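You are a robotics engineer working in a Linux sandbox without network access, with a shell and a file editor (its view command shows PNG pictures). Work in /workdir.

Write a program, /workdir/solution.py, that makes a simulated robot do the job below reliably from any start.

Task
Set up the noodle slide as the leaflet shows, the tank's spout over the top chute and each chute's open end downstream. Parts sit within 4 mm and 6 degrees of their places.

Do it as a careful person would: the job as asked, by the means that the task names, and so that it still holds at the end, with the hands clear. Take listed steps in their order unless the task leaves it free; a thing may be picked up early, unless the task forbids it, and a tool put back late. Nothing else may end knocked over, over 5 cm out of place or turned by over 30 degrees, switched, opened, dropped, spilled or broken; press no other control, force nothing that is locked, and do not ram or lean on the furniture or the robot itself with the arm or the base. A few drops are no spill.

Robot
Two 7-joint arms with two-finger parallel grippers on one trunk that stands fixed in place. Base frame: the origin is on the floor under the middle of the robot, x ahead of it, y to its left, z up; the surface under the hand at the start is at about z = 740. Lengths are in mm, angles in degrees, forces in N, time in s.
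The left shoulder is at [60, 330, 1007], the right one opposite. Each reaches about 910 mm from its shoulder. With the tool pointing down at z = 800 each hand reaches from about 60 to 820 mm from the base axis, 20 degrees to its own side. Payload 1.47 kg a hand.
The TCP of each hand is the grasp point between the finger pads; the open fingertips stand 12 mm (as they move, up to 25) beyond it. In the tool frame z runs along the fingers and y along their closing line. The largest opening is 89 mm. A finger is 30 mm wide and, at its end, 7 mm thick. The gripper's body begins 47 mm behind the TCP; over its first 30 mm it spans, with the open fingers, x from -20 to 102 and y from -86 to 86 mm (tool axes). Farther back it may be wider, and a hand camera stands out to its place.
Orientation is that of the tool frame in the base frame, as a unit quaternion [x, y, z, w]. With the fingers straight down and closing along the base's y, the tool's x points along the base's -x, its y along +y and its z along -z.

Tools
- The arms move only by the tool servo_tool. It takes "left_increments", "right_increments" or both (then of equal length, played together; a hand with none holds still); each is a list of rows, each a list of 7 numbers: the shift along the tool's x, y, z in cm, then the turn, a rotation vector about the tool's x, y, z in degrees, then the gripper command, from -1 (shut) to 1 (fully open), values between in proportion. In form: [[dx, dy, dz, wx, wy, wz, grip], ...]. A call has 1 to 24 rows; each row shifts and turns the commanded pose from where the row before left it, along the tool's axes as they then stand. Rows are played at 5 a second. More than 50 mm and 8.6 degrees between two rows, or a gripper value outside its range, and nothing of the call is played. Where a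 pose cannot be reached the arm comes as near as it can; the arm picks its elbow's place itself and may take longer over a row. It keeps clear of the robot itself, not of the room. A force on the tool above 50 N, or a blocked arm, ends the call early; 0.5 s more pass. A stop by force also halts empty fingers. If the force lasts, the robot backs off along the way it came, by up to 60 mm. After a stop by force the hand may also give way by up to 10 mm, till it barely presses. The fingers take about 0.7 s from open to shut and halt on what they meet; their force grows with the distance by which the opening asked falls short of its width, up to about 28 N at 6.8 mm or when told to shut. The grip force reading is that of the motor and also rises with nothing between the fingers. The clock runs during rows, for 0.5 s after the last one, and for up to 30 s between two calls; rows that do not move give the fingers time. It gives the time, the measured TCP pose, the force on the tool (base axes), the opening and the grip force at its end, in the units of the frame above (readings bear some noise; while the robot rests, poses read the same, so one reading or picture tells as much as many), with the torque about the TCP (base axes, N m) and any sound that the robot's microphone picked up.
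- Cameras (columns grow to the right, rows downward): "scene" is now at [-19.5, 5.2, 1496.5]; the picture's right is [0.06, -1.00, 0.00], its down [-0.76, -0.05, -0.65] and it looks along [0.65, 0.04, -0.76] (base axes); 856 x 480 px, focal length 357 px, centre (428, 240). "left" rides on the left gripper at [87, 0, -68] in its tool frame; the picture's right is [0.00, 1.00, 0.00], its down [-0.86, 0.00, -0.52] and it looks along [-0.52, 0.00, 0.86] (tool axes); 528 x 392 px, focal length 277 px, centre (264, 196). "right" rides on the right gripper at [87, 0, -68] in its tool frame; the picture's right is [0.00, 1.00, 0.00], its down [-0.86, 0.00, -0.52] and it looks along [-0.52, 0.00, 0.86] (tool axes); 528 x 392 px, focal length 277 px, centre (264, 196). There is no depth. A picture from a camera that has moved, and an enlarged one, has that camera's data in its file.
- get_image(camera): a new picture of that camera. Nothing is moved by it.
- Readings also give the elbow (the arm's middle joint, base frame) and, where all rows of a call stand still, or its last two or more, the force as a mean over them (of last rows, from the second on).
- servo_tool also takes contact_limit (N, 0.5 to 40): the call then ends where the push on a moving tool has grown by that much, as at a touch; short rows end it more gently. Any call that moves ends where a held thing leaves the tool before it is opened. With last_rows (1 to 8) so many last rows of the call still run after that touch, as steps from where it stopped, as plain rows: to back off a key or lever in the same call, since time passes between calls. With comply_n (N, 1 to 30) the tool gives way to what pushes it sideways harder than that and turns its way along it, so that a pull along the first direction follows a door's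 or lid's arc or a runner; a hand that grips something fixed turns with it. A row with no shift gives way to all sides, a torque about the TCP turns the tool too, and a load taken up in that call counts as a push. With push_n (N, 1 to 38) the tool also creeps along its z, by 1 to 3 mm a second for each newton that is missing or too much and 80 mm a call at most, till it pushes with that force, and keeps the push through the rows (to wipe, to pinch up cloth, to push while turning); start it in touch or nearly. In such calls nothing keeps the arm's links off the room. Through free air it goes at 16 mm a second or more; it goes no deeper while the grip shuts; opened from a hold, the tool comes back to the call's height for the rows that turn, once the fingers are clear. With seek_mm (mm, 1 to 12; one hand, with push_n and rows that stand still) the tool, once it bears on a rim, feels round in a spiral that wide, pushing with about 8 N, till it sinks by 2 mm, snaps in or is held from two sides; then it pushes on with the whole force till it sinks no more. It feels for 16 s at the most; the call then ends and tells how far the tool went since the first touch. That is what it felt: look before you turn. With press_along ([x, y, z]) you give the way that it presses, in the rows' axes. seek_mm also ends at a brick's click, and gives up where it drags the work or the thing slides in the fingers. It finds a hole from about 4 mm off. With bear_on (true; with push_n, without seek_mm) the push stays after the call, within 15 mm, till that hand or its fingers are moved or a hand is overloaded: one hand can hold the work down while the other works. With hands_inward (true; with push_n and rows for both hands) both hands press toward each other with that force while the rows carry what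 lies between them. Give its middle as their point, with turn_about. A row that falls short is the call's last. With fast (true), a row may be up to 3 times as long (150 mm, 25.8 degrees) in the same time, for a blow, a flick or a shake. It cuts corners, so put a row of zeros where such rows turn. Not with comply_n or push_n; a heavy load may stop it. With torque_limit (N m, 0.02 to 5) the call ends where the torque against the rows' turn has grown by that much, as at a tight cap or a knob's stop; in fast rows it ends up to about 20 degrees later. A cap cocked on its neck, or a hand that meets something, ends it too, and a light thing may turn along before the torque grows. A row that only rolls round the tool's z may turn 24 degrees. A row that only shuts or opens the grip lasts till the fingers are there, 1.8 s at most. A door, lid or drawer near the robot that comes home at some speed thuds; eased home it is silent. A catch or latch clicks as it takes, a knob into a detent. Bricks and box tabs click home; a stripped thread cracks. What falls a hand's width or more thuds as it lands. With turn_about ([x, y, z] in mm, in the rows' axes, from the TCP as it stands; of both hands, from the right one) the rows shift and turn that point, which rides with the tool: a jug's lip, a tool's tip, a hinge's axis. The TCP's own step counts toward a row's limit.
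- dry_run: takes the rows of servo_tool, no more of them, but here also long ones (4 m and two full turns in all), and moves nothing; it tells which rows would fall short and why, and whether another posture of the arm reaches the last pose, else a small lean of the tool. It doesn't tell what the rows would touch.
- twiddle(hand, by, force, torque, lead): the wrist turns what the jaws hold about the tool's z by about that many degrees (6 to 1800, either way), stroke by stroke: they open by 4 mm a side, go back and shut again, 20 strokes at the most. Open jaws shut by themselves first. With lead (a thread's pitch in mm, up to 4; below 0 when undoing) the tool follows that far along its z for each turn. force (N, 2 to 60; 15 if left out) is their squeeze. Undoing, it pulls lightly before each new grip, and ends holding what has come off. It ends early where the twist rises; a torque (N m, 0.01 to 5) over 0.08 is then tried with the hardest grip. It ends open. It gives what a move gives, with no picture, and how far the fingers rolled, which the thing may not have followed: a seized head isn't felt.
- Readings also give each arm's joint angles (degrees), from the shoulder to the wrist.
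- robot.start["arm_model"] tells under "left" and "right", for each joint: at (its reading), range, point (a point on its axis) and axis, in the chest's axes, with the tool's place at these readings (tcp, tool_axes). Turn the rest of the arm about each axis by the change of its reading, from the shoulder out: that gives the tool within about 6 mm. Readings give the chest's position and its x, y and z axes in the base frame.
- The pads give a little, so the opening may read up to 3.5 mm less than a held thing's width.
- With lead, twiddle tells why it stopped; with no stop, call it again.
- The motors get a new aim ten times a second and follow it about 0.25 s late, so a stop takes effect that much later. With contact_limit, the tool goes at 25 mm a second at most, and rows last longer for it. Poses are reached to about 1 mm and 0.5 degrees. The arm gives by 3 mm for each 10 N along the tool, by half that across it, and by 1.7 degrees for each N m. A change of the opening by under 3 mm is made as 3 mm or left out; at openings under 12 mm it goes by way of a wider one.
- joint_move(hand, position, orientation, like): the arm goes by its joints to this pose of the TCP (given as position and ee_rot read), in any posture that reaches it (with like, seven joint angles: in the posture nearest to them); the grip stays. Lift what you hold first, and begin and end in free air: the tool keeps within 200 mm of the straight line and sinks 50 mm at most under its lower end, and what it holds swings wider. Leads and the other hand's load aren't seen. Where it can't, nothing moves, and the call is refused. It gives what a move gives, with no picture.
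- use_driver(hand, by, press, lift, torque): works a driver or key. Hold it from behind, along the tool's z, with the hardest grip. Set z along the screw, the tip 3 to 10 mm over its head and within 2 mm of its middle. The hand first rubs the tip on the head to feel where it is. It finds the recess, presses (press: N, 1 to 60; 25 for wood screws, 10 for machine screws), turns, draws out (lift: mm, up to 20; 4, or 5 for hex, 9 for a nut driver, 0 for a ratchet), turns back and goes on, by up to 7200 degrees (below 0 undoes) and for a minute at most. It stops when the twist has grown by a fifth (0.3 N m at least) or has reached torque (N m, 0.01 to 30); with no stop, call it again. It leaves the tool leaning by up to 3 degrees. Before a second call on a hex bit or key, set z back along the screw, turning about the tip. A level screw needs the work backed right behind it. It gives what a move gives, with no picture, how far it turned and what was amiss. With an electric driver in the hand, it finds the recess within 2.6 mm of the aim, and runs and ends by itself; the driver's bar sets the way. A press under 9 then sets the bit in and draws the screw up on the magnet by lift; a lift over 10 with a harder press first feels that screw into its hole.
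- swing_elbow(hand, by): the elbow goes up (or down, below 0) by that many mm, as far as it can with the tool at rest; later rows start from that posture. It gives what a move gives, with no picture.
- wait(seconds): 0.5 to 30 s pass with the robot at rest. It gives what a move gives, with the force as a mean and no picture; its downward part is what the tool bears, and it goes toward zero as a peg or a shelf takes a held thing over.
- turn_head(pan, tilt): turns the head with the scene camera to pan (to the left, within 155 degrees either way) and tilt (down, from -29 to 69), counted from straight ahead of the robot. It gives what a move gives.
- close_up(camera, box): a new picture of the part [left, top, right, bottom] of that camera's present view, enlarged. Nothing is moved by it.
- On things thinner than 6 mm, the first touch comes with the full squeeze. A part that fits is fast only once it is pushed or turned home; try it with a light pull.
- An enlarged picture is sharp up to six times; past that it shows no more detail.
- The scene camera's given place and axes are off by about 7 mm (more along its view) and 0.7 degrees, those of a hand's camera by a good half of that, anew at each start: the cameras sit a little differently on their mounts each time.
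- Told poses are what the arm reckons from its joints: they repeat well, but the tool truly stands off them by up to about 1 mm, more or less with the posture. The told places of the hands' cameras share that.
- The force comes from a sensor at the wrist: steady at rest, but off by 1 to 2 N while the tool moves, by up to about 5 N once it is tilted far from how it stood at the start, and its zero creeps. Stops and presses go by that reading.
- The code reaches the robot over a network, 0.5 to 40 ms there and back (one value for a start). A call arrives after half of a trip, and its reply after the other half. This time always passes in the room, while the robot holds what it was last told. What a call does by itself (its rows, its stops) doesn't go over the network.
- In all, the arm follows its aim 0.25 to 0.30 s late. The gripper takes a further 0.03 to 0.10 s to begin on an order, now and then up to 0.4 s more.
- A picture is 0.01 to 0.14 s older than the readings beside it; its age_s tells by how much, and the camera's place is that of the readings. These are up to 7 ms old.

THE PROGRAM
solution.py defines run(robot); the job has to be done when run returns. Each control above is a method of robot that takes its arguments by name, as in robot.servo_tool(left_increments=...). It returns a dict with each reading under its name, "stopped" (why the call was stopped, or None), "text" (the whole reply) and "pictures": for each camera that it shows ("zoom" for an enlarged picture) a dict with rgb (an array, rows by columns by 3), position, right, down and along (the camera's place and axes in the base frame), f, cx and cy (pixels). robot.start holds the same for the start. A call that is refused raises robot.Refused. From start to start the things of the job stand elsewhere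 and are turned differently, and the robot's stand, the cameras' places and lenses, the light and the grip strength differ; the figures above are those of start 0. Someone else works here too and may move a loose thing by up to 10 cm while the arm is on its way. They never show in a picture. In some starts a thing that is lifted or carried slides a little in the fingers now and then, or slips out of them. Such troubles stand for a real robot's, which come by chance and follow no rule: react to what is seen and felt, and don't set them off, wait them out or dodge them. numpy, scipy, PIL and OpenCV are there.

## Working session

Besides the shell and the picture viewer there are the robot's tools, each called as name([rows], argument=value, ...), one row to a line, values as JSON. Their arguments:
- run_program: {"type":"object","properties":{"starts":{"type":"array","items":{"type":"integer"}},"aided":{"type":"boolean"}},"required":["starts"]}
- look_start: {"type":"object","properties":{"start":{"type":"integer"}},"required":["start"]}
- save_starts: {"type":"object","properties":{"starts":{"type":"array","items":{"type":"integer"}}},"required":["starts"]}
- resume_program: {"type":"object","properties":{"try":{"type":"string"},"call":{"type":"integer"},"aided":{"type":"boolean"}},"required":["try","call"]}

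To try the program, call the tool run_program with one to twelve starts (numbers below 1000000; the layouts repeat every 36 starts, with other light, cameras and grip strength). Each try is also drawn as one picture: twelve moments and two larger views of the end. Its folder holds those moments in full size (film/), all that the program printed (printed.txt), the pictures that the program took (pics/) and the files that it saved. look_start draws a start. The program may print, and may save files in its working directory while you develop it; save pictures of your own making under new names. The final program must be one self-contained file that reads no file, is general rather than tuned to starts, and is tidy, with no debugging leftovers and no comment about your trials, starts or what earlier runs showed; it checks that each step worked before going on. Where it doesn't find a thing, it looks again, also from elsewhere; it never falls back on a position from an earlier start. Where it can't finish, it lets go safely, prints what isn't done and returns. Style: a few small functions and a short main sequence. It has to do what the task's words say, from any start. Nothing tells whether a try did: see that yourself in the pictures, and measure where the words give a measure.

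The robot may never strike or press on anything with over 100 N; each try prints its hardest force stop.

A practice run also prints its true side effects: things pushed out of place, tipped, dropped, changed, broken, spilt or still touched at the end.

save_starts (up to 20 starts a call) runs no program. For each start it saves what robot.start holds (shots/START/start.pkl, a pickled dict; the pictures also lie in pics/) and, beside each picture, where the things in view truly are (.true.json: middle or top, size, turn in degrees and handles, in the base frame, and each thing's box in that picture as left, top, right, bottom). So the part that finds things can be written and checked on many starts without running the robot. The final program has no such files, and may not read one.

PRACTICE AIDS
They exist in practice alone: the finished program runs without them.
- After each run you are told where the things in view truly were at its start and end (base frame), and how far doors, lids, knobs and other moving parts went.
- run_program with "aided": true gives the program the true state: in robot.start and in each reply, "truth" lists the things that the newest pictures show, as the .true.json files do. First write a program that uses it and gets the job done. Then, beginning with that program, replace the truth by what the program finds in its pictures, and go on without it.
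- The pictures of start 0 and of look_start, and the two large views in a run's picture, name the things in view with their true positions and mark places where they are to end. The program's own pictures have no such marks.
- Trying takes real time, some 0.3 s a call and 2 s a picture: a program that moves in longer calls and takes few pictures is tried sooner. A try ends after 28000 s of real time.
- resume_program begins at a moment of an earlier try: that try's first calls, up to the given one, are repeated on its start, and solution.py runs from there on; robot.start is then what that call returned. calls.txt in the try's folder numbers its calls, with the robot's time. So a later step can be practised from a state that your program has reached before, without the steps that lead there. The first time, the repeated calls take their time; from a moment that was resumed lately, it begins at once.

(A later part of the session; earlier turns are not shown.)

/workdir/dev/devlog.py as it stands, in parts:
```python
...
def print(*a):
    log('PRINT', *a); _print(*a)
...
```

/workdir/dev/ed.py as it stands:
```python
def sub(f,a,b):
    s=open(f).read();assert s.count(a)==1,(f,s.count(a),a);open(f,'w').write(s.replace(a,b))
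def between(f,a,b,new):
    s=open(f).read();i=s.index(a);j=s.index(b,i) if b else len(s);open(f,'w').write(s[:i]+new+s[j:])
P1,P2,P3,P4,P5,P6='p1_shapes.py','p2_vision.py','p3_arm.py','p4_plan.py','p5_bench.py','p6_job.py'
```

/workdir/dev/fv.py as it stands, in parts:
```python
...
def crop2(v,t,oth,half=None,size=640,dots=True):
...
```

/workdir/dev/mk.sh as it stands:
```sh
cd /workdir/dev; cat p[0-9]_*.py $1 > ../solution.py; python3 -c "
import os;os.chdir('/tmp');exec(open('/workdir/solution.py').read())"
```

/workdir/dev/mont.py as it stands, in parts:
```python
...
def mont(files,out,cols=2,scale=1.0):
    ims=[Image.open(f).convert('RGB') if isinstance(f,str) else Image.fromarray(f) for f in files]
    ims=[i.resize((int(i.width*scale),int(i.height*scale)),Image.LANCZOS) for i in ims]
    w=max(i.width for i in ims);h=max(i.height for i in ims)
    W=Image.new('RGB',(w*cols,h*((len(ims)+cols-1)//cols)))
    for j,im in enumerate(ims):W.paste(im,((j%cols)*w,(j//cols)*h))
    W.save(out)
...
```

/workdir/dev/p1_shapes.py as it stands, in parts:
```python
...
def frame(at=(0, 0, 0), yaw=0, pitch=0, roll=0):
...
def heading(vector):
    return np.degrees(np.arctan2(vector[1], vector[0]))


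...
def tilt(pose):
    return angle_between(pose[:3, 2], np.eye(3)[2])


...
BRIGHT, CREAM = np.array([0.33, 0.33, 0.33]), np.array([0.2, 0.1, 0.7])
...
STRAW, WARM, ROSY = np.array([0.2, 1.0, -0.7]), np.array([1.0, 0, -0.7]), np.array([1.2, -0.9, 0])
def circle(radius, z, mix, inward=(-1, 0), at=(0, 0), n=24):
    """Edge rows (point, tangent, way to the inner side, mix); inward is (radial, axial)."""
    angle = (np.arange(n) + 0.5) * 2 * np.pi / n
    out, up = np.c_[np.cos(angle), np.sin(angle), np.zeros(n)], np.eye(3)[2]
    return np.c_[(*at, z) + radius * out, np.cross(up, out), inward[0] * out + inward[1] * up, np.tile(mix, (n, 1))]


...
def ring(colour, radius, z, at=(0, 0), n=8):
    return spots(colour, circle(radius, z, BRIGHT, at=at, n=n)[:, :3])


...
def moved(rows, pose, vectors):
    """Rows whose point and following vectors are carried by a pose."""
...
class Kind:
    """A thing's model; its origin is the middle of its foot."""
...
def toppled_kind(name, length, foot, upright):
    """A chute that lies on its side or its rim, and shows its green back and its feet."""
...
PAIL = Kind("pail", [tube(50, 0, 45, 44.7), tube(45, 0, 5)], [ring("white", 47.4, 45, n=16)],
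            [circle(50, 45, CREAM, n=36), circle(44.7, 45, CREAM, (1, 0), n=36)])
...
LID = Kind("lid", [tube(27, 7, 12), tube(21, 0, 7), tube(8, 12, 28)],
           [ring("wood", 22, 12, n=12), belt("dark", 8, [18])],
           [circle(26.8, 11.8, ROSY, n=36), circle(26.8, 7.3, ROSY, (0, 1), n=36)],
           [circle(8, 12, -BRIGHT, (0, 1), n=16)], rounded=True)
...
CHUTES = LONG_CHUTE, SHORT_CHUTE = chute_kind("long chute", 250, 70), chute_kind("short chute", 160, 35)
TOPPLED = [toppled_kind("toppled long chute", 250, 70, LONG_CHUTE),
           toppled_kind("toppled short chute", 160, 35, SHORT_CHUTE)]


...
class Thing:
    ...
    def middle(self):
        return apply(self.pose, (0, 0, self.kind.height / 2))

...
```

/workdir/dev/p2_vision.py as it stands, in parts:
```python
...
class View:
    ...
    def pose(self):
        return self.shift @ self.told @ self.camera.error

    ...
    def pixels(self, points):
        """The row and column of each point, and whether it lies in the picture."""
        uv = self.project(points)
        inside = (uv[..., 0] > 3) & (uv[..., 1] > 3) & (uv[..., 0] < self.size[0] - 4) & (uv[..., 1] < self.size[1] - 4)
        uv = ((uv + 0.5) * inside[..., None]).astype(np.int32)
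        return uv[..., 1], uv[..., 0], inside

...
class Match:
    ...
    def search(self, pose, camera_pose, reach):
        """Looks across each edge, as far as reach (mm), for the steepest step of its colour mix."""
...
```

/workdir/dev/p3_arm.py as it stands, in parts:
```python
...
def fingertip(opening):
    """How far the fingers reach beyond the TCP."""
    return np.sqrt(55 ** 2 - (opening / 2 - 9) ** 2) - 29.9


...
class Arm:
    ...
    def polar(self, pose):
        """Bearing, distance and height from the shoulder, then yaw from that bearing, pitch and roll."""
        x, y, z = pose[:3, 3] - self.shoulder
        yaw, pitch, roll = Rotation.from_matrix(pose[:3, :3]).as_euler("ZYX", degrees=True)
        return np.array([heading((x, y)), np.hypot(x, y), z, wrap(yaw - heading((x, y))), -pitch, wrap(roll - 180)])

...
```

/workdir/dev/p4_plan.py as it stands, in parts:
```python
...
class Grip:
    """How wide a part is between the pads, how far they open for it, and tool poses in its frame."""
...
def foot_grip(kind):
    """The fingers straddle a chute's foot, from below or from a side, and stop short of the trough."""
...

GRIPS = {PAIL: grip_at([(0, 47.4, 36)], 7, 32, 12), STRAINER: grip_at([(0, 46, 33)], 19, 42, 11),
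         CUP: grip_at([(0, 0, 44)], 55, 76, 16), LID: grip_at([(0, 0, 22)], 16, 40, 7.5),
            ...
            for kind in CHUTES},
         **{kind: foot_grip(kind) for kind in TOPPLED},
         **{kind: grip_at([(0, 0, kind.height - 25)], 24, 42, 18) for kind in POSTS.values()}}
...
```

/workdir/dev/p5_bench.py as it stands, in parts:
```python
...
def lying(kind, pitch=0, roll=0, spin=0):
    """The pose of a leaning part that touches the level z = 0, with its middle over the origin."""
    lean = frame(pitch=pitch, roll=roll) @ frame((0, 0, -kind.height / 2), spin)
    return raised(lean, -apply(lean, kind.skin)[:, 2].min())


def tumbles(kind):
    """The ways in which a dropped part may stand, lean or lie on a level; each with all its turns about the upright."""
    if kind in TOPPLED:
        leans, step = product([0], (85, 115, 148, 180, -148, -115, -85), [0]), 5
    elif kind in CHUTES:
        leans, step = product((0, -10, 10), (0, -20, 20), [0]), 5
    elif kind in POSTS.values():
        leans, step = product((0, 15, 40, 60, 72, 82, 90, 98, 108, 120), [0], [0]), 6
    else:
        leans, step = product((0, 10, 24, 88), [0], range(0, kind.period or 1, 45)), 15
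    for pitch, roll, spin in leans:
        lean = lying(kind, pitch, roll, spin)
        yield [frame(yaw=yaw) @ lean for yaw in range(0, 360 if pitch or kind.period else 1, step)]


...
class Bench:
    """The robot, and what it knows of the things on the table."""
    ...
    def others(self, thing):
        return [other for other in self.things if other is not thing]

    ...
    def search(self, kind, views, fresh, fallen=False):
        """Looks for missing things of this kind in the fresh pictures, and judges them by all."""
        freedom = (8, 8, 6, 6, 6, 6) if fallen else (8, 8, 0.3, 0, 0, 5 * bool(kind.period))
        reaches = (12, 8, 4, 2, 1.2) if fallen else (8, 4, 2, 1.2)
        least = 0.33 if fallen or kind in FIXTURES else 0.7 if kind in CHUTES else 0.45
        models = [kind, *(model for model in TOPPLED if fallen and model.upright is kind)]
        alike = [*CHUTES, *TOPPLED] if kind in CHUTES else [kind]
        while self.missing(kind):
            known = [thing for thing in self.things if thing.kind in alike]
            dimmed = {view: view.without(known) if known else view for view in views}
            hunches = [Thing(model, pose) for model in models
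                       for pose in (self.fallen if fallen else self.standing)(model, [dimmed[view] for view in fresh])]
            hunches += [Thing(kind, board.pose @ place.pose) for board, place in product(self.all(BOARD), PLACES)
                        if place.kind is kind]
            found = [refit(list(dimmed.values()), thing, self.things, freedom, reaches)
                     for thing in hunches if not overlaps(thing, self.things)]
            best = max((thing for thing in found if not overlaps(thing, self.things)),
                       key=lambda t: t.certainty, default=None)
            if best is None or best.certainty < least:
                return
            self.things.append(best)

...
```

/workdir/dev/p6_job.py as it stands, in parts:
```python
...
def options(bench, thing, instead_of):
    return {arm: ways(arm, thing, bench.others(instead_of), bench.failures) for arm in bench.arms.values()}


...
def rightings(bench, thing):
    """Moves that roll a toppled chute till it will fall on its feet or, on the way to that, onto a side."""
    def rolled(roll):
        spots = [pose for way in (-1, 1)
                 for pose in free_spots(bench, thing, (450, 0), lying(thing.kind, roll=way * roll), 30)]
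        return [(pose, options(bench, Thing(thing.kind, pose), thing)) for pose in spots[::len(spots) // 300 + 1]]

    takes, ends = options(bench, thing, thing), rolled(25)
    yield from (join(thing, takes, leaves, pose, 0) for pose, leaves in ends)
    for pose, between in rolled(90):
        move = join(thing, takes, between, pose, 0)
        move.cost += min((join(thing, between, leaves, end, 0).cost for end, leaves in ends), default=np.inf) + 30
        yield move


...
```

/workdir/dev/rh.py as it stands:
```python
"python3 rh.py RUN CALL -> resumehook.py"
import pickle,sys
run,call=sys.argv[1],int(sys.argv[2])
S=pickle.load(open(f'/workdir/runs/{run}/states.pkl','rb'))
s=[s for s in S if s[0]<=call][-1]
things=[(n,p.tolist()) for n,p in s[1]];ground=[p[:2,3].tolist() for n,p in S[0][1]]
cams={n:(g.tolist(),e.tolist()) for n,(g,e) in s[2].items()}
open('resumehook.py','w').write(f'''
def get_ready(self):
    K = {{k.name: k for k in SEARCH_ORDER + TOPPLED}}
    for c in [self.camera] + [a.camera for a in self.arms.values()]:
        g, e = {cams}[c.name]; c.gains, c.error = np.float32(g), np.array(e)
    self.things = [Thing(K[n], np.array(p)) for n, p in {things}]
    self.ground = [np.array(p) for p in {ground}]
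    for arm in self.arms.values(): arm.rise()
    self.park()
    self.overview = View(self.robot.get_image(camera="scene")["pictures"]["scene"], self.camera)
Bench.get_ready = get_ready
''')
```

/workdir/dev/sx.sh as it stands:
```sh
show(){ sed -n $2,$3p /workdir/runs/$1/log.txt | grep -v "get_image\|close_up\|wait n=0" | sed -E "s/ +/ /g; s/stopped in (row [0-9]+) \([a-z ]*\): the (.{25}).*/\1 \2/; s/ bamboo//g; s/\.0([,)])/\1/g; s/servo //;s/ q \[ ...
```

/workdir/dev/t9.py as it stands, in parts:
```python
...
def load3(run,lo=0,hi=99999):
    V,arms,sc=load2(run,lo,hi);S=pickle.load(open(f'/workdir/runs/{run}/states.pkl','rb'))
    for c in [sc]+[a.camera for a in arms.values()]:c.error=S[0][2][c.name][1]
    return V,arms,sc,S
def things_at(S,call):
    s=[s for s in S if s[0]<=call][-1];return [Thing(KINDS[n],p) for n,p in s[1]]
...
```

```bash
cd /workdir/dev; rm -rf bak29; mkdir bak29; cp p?_*.py bak29/; cat > e.py <<'E'
from ed import *
sub(P1,'''TOPPLED = [toppled_kind("toppled long chute", 250, 70, LONG_CHUTE),
           toppled_kind("toppled short chute", 160, 35, SHORT_CHUTE)]
''','''TOPPLED_CHUTES = [toppled_kind("toppled long chute", 250, 70, LONG_CHUTE),
                  toppled_kind("toppled short chute", 160, 35, SHORT_CHUTE)]
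TOPPLED_LID = Kind("toppled lid", LID.solids, [moved([ring("wood", 15, 0, n=12)], frame(roll=180), 1)],
                   [circle(26.8, 7.3, ROSY, n=36), circle(26.8, 11.8, ROSY, (0, -1), n=36)],
                   [circle(20.8, 0.2, BRIGHT)], period=360, rounded=True, upright=LID)
TOPPLED = [*TOPPLED_CHUTES, TOPPLED_LID]
''')
sub(P4,'''GRIPS = {PAIL''','''def edge_grip():
    """The fingers take the lid by the edge of its disc, from any side."""
    holds = [frame((0, 0, 9.5), roll=angle) @ frame((0, 0, 8 - fingertip(54)), turn)
             for angle, turn in product(range(0, 360, 10), (-90, 90))]
    return Grip(54, 76, np.array(holds), np.zeros(len(holds)))


GRIPS = {PAIL''')
sub(P4,'**{kind: foot_grip(kind) for kind in TOPPLED},','**{kind: foot_grip(kind) for kind in TOPPLED_CHUTES}, TOPPLED_LID: edge_grip(),')
sub(P5,'''    if kind in TOPPLED:
        leans, step = product([0], (85, 115, 148, 180, -148, -115, -85), [0]), 5
''','''    if kind is TOPPLED_LID:
        leans, step = product([0], (140, 180), [0]), 15
    elif kind in TOPPLED_CHUTES:
        leans, step = product([0], (85, 115, 148, 180, -148, -115, -85), [0]), 5
''')
sub(P5,'alike = [*CHUTES, *TOPPLED] if','alike = [*CHUTES, *TOPPLED_CHUTES] if')
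sub(P6,'''    """Moves that roll a toppled chute till it will fall on its feet or, on the way to that, onto a side."""''','''    """Moves that roll a toppled part till it will fall upright or, on the way to that, into another resting pose."""''')
sub(P6,'''    takes, ends = options(bench, thing, thing), rolled(25)
''','''    steepest, halfway = (55, 140) if thing.kind is TOPPLED_LID else (25, 90)
    takes, ends = options(bench, thing, thing), rolled(steepest)
''')
sub(P6,'in rolled(90):','in rolled(halfway):')
E
python3 e.py; cat > l2.py <<'E'
from fv import *
V,arms,sc,S=load3('027_start37',720,767)
B=Bench.__new__(Bench);B.things=[t for t in things_at(S,720) if t.kind is not LID]
B.arms=arms;B.failures=[];B.ground=[t.pose[:2,3] for t in things_at(S,S[0][0])]
t0=time.time();n=len(B.things);ims=[]
B.search(LID,V,V);print('standing',len(B.things)-n)
B.search(LID,V,V,True);print(time.time()-t0)
for t in B.things[n:]:
    print(t.kind.name,t.certainty,t.support,t.in_sight,t.colours,t.middle,tilt(t.pose),t.pose[:3,0])
    ims+=[crop2(v,t,B.others(t),size=400) for v in V if v.pixels(t.middle[None])[2][0]][:4]
    t0=time.time()
    for m in sorted(rightings(B,t),key=lambda m:m.cost)[:4]:print(m.cost,m.arm.side,m.arm.polar(m.take).round(),m.arm.polar(m.goal@inv(t.pose)@m.take).round(),m.goal[:3,3].round(),tilt(m.goal),heading(m.goal[:3,0]))
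    print(time.time()-t0)
    for yaw in range(0,360,45):
      for roll in (140,180):
        t.pose=frame((420,-250,740),yaw)@lying(t.kind,roll=roll);m=min(rightings(B,t),key=lambda m:m.cost)
        print(yaw,roll,'%.0f'%m.cost,m.arm.side,m.arm.polar(m.take).round(),m.arm.polar(m.goal@inv(t.pose)@m.take).round(),'%.0f'%tilt(m.goal),flush=True)
mont(ims,'/workdir/pics/m.png',4)
E
timeout 560 python3 l2.py
```

```text
standing 0
31.808639764785767
toppled lid 0.8624338624338624 0.8624338624338624 189 [np.float32(0.97018355)] [ 421.67 -286.14  756.62] 140.22320468168647 [ 0.5  -0.86  0.01]
61.26586730147744 right [   6.  357. -238.   24.   50.   -1.] [  -4.  383. -232.    4.  -35.    0.] [ 441. -360.  758.] 54.99999999999999 -90.00000000000001
62.13671409448155 right [   6.  357. -238.   24.   50.   -1.] [ -10.  388. -232.   10.  -35.    0.] [ 441. -400.  758.] 54.99999999999999 -90.00000000000001
64.6145579354274 right [   6.  357. -238.   24.   50.   -1.] [   2.  381. -232.   28.  -35.    0.] [ 440. -314.  758.] 54.99999999999999 -59.99999999999999
66.21932511233885 right [   6.  357. -238.   24.   50.   -1.] [ -24.  498. -232.  -36.  -35.    0.] [ 516. -530.  758.] 54.99999999999999 -149.99999999999997
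8.91707158088684
0 140 36 right [  12.  368. -235. -102.  -20.    0.] [ -14.  447. -238.   14.   65.    0.] 55
0 180 82 right [  14.  370. -236.   76.  -30.    0.] [ -29.  465. -234.   -1.   10.    0.] 140
45 140 32 right [  12.  370. -235.  -57.  -20.    0.] [ -14.  447. -238.   14.   65.    0.] 55
45 180 85 right [  13.  365. -236.  122.  -30.    0.] [ -29.  465. -234.   -1.   10.    0.] 140
90 140 28 right [  12.  371. -235.  -12.  -20.    0.] [ -14.  447. -238.   14.   65.    0.] 55
90 180 80 right [  12.  376. -236.  -12.  -30.    0.] [   1.  485. -234.   -1.   10.    0.] 140
135 140 72 right [  12.  364. -234.   33.   10.    0.] [   1.  485. -234.   -1.   10.    0.] 140
135 180 93 right [  12.  367. -235.   33.   10.    0.] [   3.  366. -236.  117.  -30.    0.] 140
180 140 34 right [  13.  369. -235.   77.  -20.    0.] [ -14.  447. -238.   14.   65.    0.] 55
180 180 84 right [  11.  367. -236. -101.  -30.    0.] [ -29.  465. -234.   -1.   10.    0.] 140
225 140 40 right [  13.  368. -235.  122.  -20.    0.] [ -14.  447. -238.   14.   65.    0.] 55
225 180 80 right [  12.  373. -236.  -57.  -30.    0.] [ -29.  465. -234.   -1.   10.    0.] 140
270 140 49 left [ -58.  682. -235. -122.  -20.    0.] [  -1.  754. -238.    1.   65.    0.] 55
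270 180 74 right [  12.  376. -236.  -12.  -30.    0.] [ -29.  465. -234.   -1.   10.    0.] 140
315 140 53 right [  12.  365. -236. -147.  -30.    0.] [ -14.  448. -235.   14.   55.    0.] 55
315 180 97 right [  12.  367. -235.   33.   10.    0.] [ -29.  456. -239.   -1.   50.    0.] 140
```

```bash
cd /workdir/dev; python3 rh.py 027_start37 676; sh mk.sh "devlog.py resumehook.py"; sed -n '674,678p' ../runs/027_start37/calls.txt | cut -c1-150
```

```text
674 844.3 s servo_tool
675 849.6 s servo_tool
676 853.9 s servo_tool
677 854.7 s servo_tool
678 856.1 s joint_move
```

resume_program(try="runs/027_start37", call=676, aided=true)

```text
start 37: the program ran to its end; ended at 1508 s after 301 calls; force stops 0; side effects: slide lid on the floor; picture: runs/030_start37/film.png
truly, at the start (base frame, mm): noodle slide board middle [557.0, 10.0, 754.0], turned -88.0 degrees; short bamboo post middle [820.0, -308.0, 784.0], turned 165.0 degrees; short bamboo post middle [732.0, -115.0, 784.0], turned -69.0 degrees; medium bamboo post middle [649.0, -367.0, 812.0], turned -89.0 degrees; medium bamboo post middle [650.0, -417.0, 812.0], turned -89.0 degrees; long bamboo post middle [700.0, -291.0, 834.0], turned -89.0 degrees; long bamboo post middle [701.0, -341.0, 834.0], turned -89.0 degrees; longest bamboo post middle [702.0, -391.0, 855.0], turned -89.0 degrees; long bamboo chute middle [582.0, 246.0, 766.0], turned -180.0 degrees; short bamboo chute middle [544.0, 452.0, 765.0], turned 170.0 degrees; long bamboo chute middle [514.0, 318.0, 766.0], turned -176.0 degrees; catch pail middle [507.0, -299.0, 762.0], turned -92.0 degrees; woven strainer middle [492.0, -438.0, 760.0], turned 160.0 degrees; dipping cup middle [457.0, -583.0, 765.0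], turned -136.0 degrees; dipping cup middle [377.0, -92.0, 765.0], turned 50.0 degrees; bamboo water tank middle [848.0, 315.0, 775.0], turned 89.0 degrees
truly, at the end (base frame, mm): noodle slide board middle [557.0, 10.0, 754.0], turned -88.0 degrees; short bamboo post middle [493.0, 36.0, 790.0], turned -148.0 degrees; short bamboo post middle [499.0, -102.0, 790.0], turned -52.0 degrees; medium bamboo post middle [546.0, -126.0, 812.0], turned -72.0 degrees; medium bamboo post middle [615.0, -123.0, 812.0], turned -12.0 degrees; long bamboo post middle [616.0, 73.0, 834.0], turned -57.0 degrees; long bamboo post middle [622.0, -68.0, 834.0], turned -14.0 degrees; longest bamboo post middle [612.0, 162.0, 855.0], turned -42.0 degrees; long bamboo chute middle [496.0, -33.0, 850.0], turned 93.0 degrees; short bamboo chute middle [580.0, -124.0, 894.0], turned -177.0 degrees; long bamboo chute middle [618.0, 2.0, 938.0], turned -88.0 degrees; catch pail middle [504.0, 125.0, 786.0], turned -61.0 degrees; woven strainer middle [504.0, 126.0, 803.0], turned -166.0 degrees; dipping cup middle [558.0, 28.0, 789.0], turned -28.0 degrees; dipping cup middle [562.0, -46.0, 789.0], turned 82.0 degrees; bamboo water tank middle [612.0, 145.0, 989.0], turned -88.0 degrees
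the toppled lid cannot be set down as it is held
no lid is to be found
no lid is to be found
Not in place: lid
```

```bash
cd /workdir/dev; n=$(grep -n "^MOVE" ../runs/030_start37/log.txt | head -1 | cut -d: -f1); sh sx.sh 030_start37 $n $((n+100)) | head -70
```

```text
MOVE toppled lid left cost 84 sink 0 [ -59. 713. -233. -99. -1. 8.] [542.2 435.5 766.5] cpu 52
 c49 t=963.4 n=3 r [395.7, -4.3, 1150.4] F [-0.2, 0.6, -0.6] w 88.7 
 c50 t=968.6 n=23 r [234.3, -680, 1150.2] F [-0.3, 0, 0.1] w 88.7 
 c51 t=969.3 n=1 r [230, -680.3, 1150.8] F [-0.3, -0.1, 0.0] w 88.7 
 c52 t=970.3 n=1 l [230.5, 678.9, 1149.5] F [0, 0.6, -0.1] w 76.0 
 c53 t=975.7 n=24 l [636.4, 230.7, 1147.9] F [0, 0.7, 0.0] w 76.0 
 c54 t=979.6 n=16 l [385.3, -211.3, 1148.7] F [-0.2, 0.5, -0.3] w 76.0 
 c55 t=981.7 n=8 l [425, -284.8, 844.8] F [-0.5, 0.1, 0.4] w 76.0 
 FIT1 follow_thing toppled lid sup 0.92 n37 [1.] d [ 0.97 -1.03 -0.09 -0.91 0.52 0.95] at [ 430.9 -282.4 766.8] tilt 139.4 sh [0. 0. 0.]
 c58 t=986.9 n=8 l [425.4, -284.1, 774.6] F [-0.1, 0.3, -0.1] w 76.0 {'contact_limit': 6} 
 FIT2 follow_thing toppled lid sup 0.93 n15 [] d [ 0.37 0.31 -0.15 0.13 -0.85 0.07] at [ 431.1 -282.1 766.8] tilt 140.2 sh [0. 0. 0.]
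 c61 t=989.7 n=1 l [424.6, -284.2, 774.7] F [-0.1, 0.5, -0.2] w 53.6 
 c62 t=991.0 n=4 l [424.8, -284, 806.3] F [-0.1, 0.3, -0.4] w 53.6 
 FIT3 measure_load toppled lid sup 0.84 n32 [0.] d [ 0.69 0.03 -0.37 0.07 -0.66 -0.16] at [ 430.7 -282.1 798.8] tilt 140.8 sh [-0.3 0. 0.4]
 c66 t=995.4 n=8 l [404, -248.1, 1085.2] F [-0.5, 0.6, 0.0] w 53.6 
 c67 t=1000.9 n=24 l [572.1, 393.5, 1083.7] F [0.1, 0.6, 0.2] w 53.6 
 c68 t=1002.6 n=2 l [547.6, 438.8, 1084.3] F [-0.1, 0.6, -0.1] w 53.6 
 c69 t=1005.6 n=8 l [549, 439.9, 785.4] F [-0.2, 0.6, -0.1] w 53.6 
 FIT4 measure_load toppled lid sup 0.56 n55 [1.] d [ 0.1 -0.43 -0.94 0.06 -0.99 -0.08] at [543.6 436.6 778.5] tilt 140.8 sh [0.1 0.4 0.2]
 c73 t=1007.7 n=2 l [547.2, 438.4, 779.3] F [-0.2, 0.8, -0.1] w 53.6 
 FIT5 measure_load toppled lid sup 0.54 n52 [1.] d [ 0.51 -0.22 -0.38 0.06 -0.6 -0.1 ] at [542. 435.5 772.6] tilt 140.7 sh [0.1 0.3 0.2]
 c77 t=1009.9 n=2 l [548.2, 438.3, 779.3] F [-0.4, 0.8, -0.3] w 53.6 
 c78 t=1010.8 n=2 l [547, 438.5, 779.5] F [-0.4, 0.4, -0.2] w 53.6 
 c79 t=1011.7 n=2 l [546.8, 438.6, 779.3] F [-0.3, 0.8, 0.1] w 53.6 
 c80 t=1012.7 n=2 l [548.1, 438.4, 779.6] F [-0.3, 0.8, 0.1] w 53.6 
 c81 t=1014.6 n=6 l [548.1, 438.9, 774.5] F [-0.1, 0.8, 0.6] w 53.6 {'contact_limit': 5} row 6 force on the tool changed
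 c82 t=1015.6 n=1 l [547, 439.1, 774.7] F [-0.3, 0.8, 0.2] w 76.4 
 c83 t=1017.7 n=8 l [546.1, 438, 809.3] F [-0.4, 0.6, -0.1] w 76.4 {'contact_limit': 6} 
 c84 t=1019.3 n=5 l [545.3, 437.9, 879.5] F [-0.5, 0.8, -0.3] w 76.4 
 c85 t=1021.3 n=7 l [545.1, 438, 1149.6] F [-0.3, 0.6, -0.6] w 76.4 
 c86 t=1025.0 n=12 l [230.7, 679.3, 1148.6] F [-0.5, 0.7, 0.1] w 76.4 
 c93 t=1032.9 n=22 r [746.2, -280.5, 1150.6] F [0, 0.2, -0.5] w 88.7 
 c94 t=1034.2 n=3 r [744.1, -280.2, 1057.4] F [-0.1, 0.3, -0.7] w 88.7 
 c97 t=1037.4 n=6 r [675.7, -498.3, 1057.2] F [0, 0.4, -0.6] w 88.7 
 c100 t=1040.2 n=3 r [675.2, -497.9, 1150.5] F [-0.3, 0.1, -0.4] w 88.7 
 c101 t=1043.9 n=16 r [230.4, -680.9, 1149.3] F [0, -0.1, -0.1] w 88.7 
 c102 t=1048.1 n=17 l [715.5, 479.1, 1151.3] F [-0.6, 0.7, 0.1] w 76.4 
 c103 t=1050.0 n=3 l [714.5, 479.5, 1058.1] F [-0.7, 0.6, 0.4] w 76.4 
 c106 t=1052.6 n=3 l [714.7, 479.2, 1148.4] F [-0.5, 0.9, 0.1] w 76.4 
 c107 t=1057.3 n=17 l [229.8, 680.3, 1150.8] F [-0.4, 0.8, 0.0] w 76.4 
 c108 t=1060.8 n=11 r [465.1, -380.2, 1149.1] F [0.1, 0.1, -0.6] w 88.7 
 c109 t=1062.0 n=3 r [466.2, -378.5, 1057.3] F [-0.1, 0.2, -0.4] w 88.7 
 c112 t=1065.3 n=3 r [465.4, -378.3, 1148.9] F [0, 0, -0.5] w 88.7 
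 c113 t=1068.1 n=11 r [230.4, -679.8, 1150.0] F [0.1, -0.3, 0.4] w 88.7 
 c114 t=1070.2 n=8 l [445.3, 517.1, 1150.2] F [-0.7, 0.7, 0.1] w 76.4 
 c115 t=1071.4 n=3 l [445.6, 517.2, 1058.3] F [-0.9, 0.5, 0.1] w 76.4 
 c118 t=1077.4 n=16 l [745.3, 102.7, 1060.3] F [-0.6, 0.5, 0.3] w 76.4 
 c119 t=1078.9 n=1 l [745.2, 100.6, 1058.2] F [-0.4, 0.4, 0.0] w 76.4 
 c122 t=1081.7 n=3 l [745.6, 99.7, 1149.6] F [-0.5, 0.2, 0.1] w 76.4 
 c123 t=1087.0 n=24 l [327.1, 676.6, 1149.9] F [-0.4, 0.5, -0.6] w 76.4 
 c124 t=1088.4 n=4 l [230.3, 680, 1150.1] F [-0.3, 0.6, -0.2] w 76.4 
 c125 t=1093.5 n=23 r [397.6, -4.5, 1148.8] F [-0.1, 0.2, -0.1] w 88.7 
 c126 t=1094.7 n=3 r [395.8, -3.2, 1057.1] F [-0.4, 0.4, 0.1] w 88.7 
MOVE toppled lid left cost 40 sink 0 [ 13. 503. -233. 23. -15. -8.] [818.5 320. 758. ] cpu 101
 c129 t=1126.8 n=3 r [396.5, -2.7, 1150.4] F [-0.1, 0.5, -0.4] w 88.7 
 c130 t=1132.0 n=23 r [230.3, -680.5, 1149.5] F [-0.1, -0.2, -0.2] w 88.7 
 c131 t=1132.8 n=1 l [230.7, 680.8, 1150.0] F [-0.4, 0.7, 0.0] w 76.4 
 c132 t=1135.8 n=12 l [550.9, 442.9, 1151.2] F [-0.2, 0.6, -0.1] w 76.4 
 c133 t=1138.0 n=8 l [549.1, 439.7, 843.6] F [-0.2, 0.8, -0.3] w 76.4 
 FIT6 follow_thing toppled lid sup 0.59 n17 [] d [ 0.13 0.49 0.19 -0.29 -1.59 -2.38] at [542.3 435.7 767.2] tilt 133.1 sh [0. 0. 0.]
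 c136 t=1142.5 n=8 l [549.9, 442.6, 773.7] F [-0.2, 0.8, 0.3] w 76.4 {'contact_limit': 6} 
 FIT7 follow_thing toppled lid sup 0.00 n0 [] d [-0. 0. 0. -0. 0. 0.] at [542.3 435.7 767.2] tilt 133.1 sh [0. 0. 0.]
 c139 t=1145.2 n=1 l [550, 442.8, 773.8] F [-0.2, 0.9, 0.1] w 54.0 
 c140 t=1146.5 n=4 l [550, 443, 806.1] F [-0.2, 0.7, -0.4] w 54.0 
```

```bash
cd /workdir/dev; n=$(grep -n "^MOVE" ../runs/030_start37/log.txt | sed -n 2p | cut -d: -f1); sh sx.sh 030_start37 $((n+16)) $((n+60)) | head -40; python3 fv.py 030_start37:3,5,6,8,9,10
```

```text
 FIT8 measure_load toppled lid sup 0.48 n42 [1.] d [ 0. -0.2 0.75 -0.02 0.13 -0.06] at [542.1 435.8 798.7] tilt 133.0 sh [ 0.4 0.1 -0.2]
 FIT9 measure_load toppled lid sup 0.53 n43 [1.] d [ 0.3 -0.27 -0.57 -0.01 -0.95 -0.14] at [543.1 436.7 795.9] tilt 127.2 sh [ 0.5 0.4 -0.2]
 FIT10 measure_load toppled lid sup 0.61 n44 [1.] d [-0.76 -0.18 -0.78 0.01 -5.44 -0.37] at [542.6 436.1 795.8] tilt 123.8 sh [ 0.4 0.3 -0.2]
 c144 t=1150.7 n=11 l [812.8, 319.2, 806.4] F [-0.5, 0.3, 0.2] w 54.0 
 c145 t=1151.5 n=1 l [812.2, 318.8, 782.2] F [-1, 0.5, -0.1] w 54.0 
 FIT11 measure_load toppled lid sup 0.00 n0 [] d [ 0. 0. 0. -0. -0. -0.] at [817.7 319.1 769. ] tilt 55.3 sh [0. 0. 0.]
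 FIT12 measure_load toppled lid sup 0.22 n23 [] d [-1.42 0.09 -0.64 0.01 8.08 -0.09] at [809.4 319. 764.2] tilt 85.2 sh [0. 0. 0.]
 FIT13 measure_load toppled lid sup 0.67 n6 [] d [-1.04 1.42 1.18 -0.03 0.19 -0.16] at [812. 317.6 753.4] tilt 80.1 sh [ 0. -1.1 -0.2]
PRINT the toppled lid cannot be set down as it is held
 c149 t=1153.5 n=1 l [812.2, 319, 782.3] F [-0.9, 0.5, 0.3] w 54.0 
 c150 t=1155.8 n=9 l [811, 319.8, 1178.9] F [-0.6, 0.8, -0.4] w 54.0 
 c151 t=1158.7 joint n=0 l [230.6, 679.9, 1150.3] F [-0.5, 0.8, -0.2] w 54.0 
 c152 t=1165.7 n=24 l [230, 680.1, 1033.1] F [-0.3, 0.7, -0.2] w 54.0 {'contact_limit': 4} 
 c153 t=1171.0 n=24 l [230.1, 680.2, 914.8] F [-0.7, 0.8, -0.2] w 54.0 {'contact_limit': 4} 
 c154 t=1176.4 n=24 l [230.1, 679.9, 798.1] F [-0.4, 0.8, 0.2] w 54.0 {'contact_limit': 4} 
 c155 t=1179.1 n=11 l [230.2, 679.9, 743.8] F [-0.6, 1, -0.2] w 54.0 {'contact_limit': 4} 
 c156 t=1180.1 n=1 l [229.8, 680, 744.0] F [-0.5, 0.8, 0.1] w 60.4 
 c157 t=1182.2 n=8 l [229.7, 679.7, 779.2] F [-0.4, 0.8, -0.3] w 60.4 {'contact_limit': 6} 
 c158 t=1183.8 n=5 l [229.5, 680.1, 848.9] F [-0.8, 1.1, -0.2] w 60.4 
 c161 t=1187.0 n=8 l [230.4, 680.9, 1149.1] F [-0.6, 0.9, -0.4] w 60.4 
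 c168 t=1194.7 n=22 r [744.9, -279.5, 1147.6] F [0, -0.3, -0.2] w 88.7 
 c169 t=1196.0 n=3 r [745.4, -280.3, 1057.7] F [-0.2, 0.1, -0.3] w 88.7 
 c172 t=1199.5 n=7 r [674.2, -499.4, 1056.8] F [-0.2, 0, -0.5] w 88.7 
 c175 t=1202.1 n=3 r [674.7, -498.2, 1149.3] F [0.1, -0.1, -0.6] w 88.7 
 c176 t=1205.6 n=15 r [229.3, -679.9, 1151.5] F [-0.6, -0.6, 0.3] w 88.7 
 c177 t=1210.4 n=17 l [715.6, 479.5, 1148.3] F [-0.8, 1, 0.1] w 60.4 
 c178 t=1211.5 n=3 l [714.6, 479.5, 1059.9] F [-0.9, 0.7, 0.7] w 60.4 
```

View /workdir/pics/m.png

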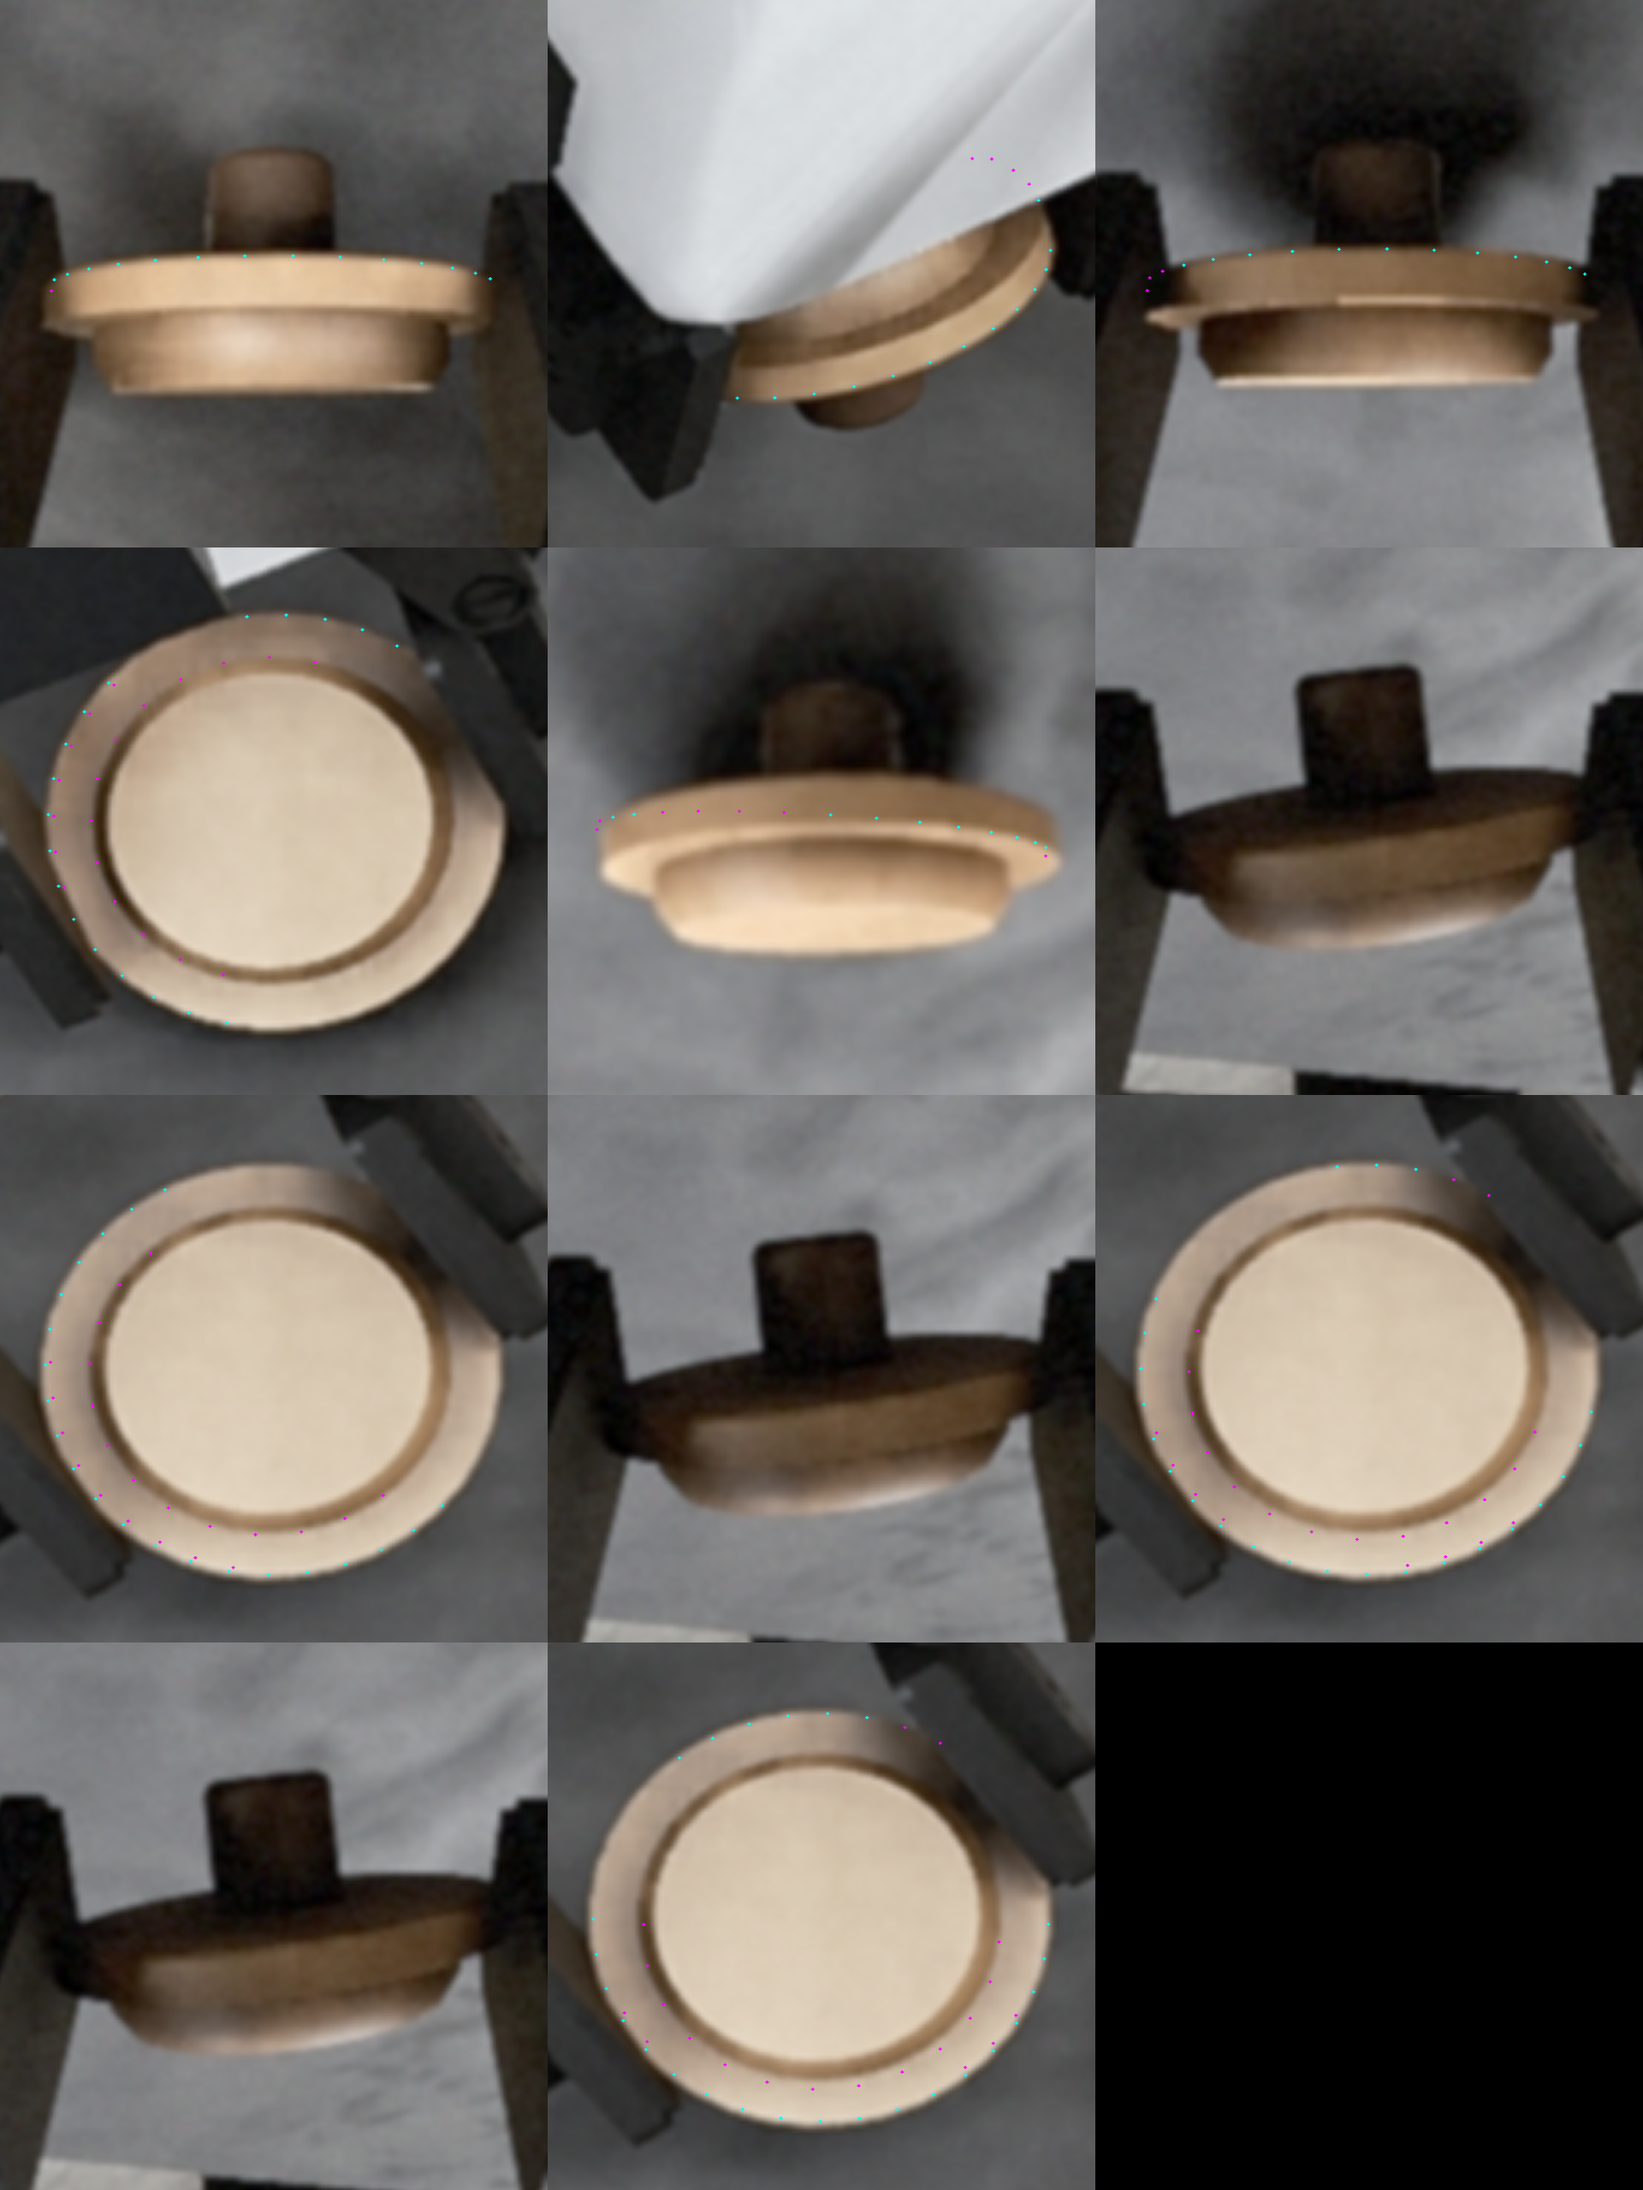

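```bash
cd /workdir/dev && wc -l p*.py && diff -r bak29 . 2>/dev/null | grep -v "^Only" | head -200
```

```text
  403 p1_shapes.py
  280 p2_vision.py
  229 p3_arm.py
  149 p4_plan.py
  271 p5_bench.py
  300 p6_job.py
    9 pecks.py
 1641 total
diff -r bak29/p1_shapes.py ./p1_shapes.py
368,369c368,373
< TOPPLED = [toppled_kind("toppled long chute", 250, 70, LONG_CHUTE),
<            toppled_kind("toppled short chute", 160, 35, SHORT_CHUTE)]
---
> TOPPLED_CHUTES = [toppled_kind("toppled long chute", 250, 70, LONG_CHUTE),
>                   toppled_kind("toppled short chute", 160, 35, SHORT_CHUTE)]
> TOPPLED_LID = Kind("toppled lid", LID.solids, [moved([ring("wood", 15, 0, n=12)], frame(roll=180), 1)],
>                    [circle(26.8, 7.3, ROSY, n=36), circle(26.8, 11.8, ROSY, (0, -1), n=36)],
>                    [circle(20.8, 0.2, BRIGHT)], period=360, rounded=True, upright=LID)
> TOPPLED = [*TOPPLED_CHUTES, TOPPLED_LID]
diff -r bak29/p4_plan.py ./p4_plan.py
71a72,78
> def edge_grip():
>     """The fingers take the lid by the edge of its disc, from any side."""
>     holds = [frame((0, 0, 9.5), roll=angle) @ frame((0, 0, 8 - fingertip(54)), turn)
>              for angle, turn in product(range(0, 360, 10), (-90, 90))]
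>     return Grip(54, 76, np.array(holds), np.zeros(len(holds)))
> 
> 
77c84
<          **{kind: foot_grip(kind) for kind in TOPPLED},
---
>          **{kind: foot_grip(kind) for kind in TOPPLED_CHUTES}, TOPPLED_LID: edge_grip(),
diff -r bak29/p5_bench.py ./p5_bench.py
30c30,32
<     if kind in TOPPLED:
---
>     if kind is TOPPLED_LID:
>         leans, step = product([0], (140, 180), [0]), 15
>     elif kind in TOPPLED_CHUTES:
225c227
<         alike = [*CHUTES, *TOPPLED] if kind in CHUTES else [kind]
---
>         alike = [*CHUTES, *TOPPLED_CHUTES] if kind in CHUTES else [kind]
diff -r bak29/p6_job.py ./p6_job.py
36c36
<     """Moves that roll a toppled chute till it will fall on its feet or, on the way to that, onto a side."""
---
>     """Moves that roll a toppled part till it will fall upright or, on the way to that, into another resting pose."""
42c42,43
<     takes, ends = options(bench, thing, thing), rolled(25)
---
>     steepest, halfway = (55, 140) if thing.kind is TOPPLED_LID else (25, 90)
>     takes, ends = options(bench, thing, thing), rolled(steepest)
44c45
<     for pose, between in rolled(90):
---
>     for pose, between in rolled(halfway):
```

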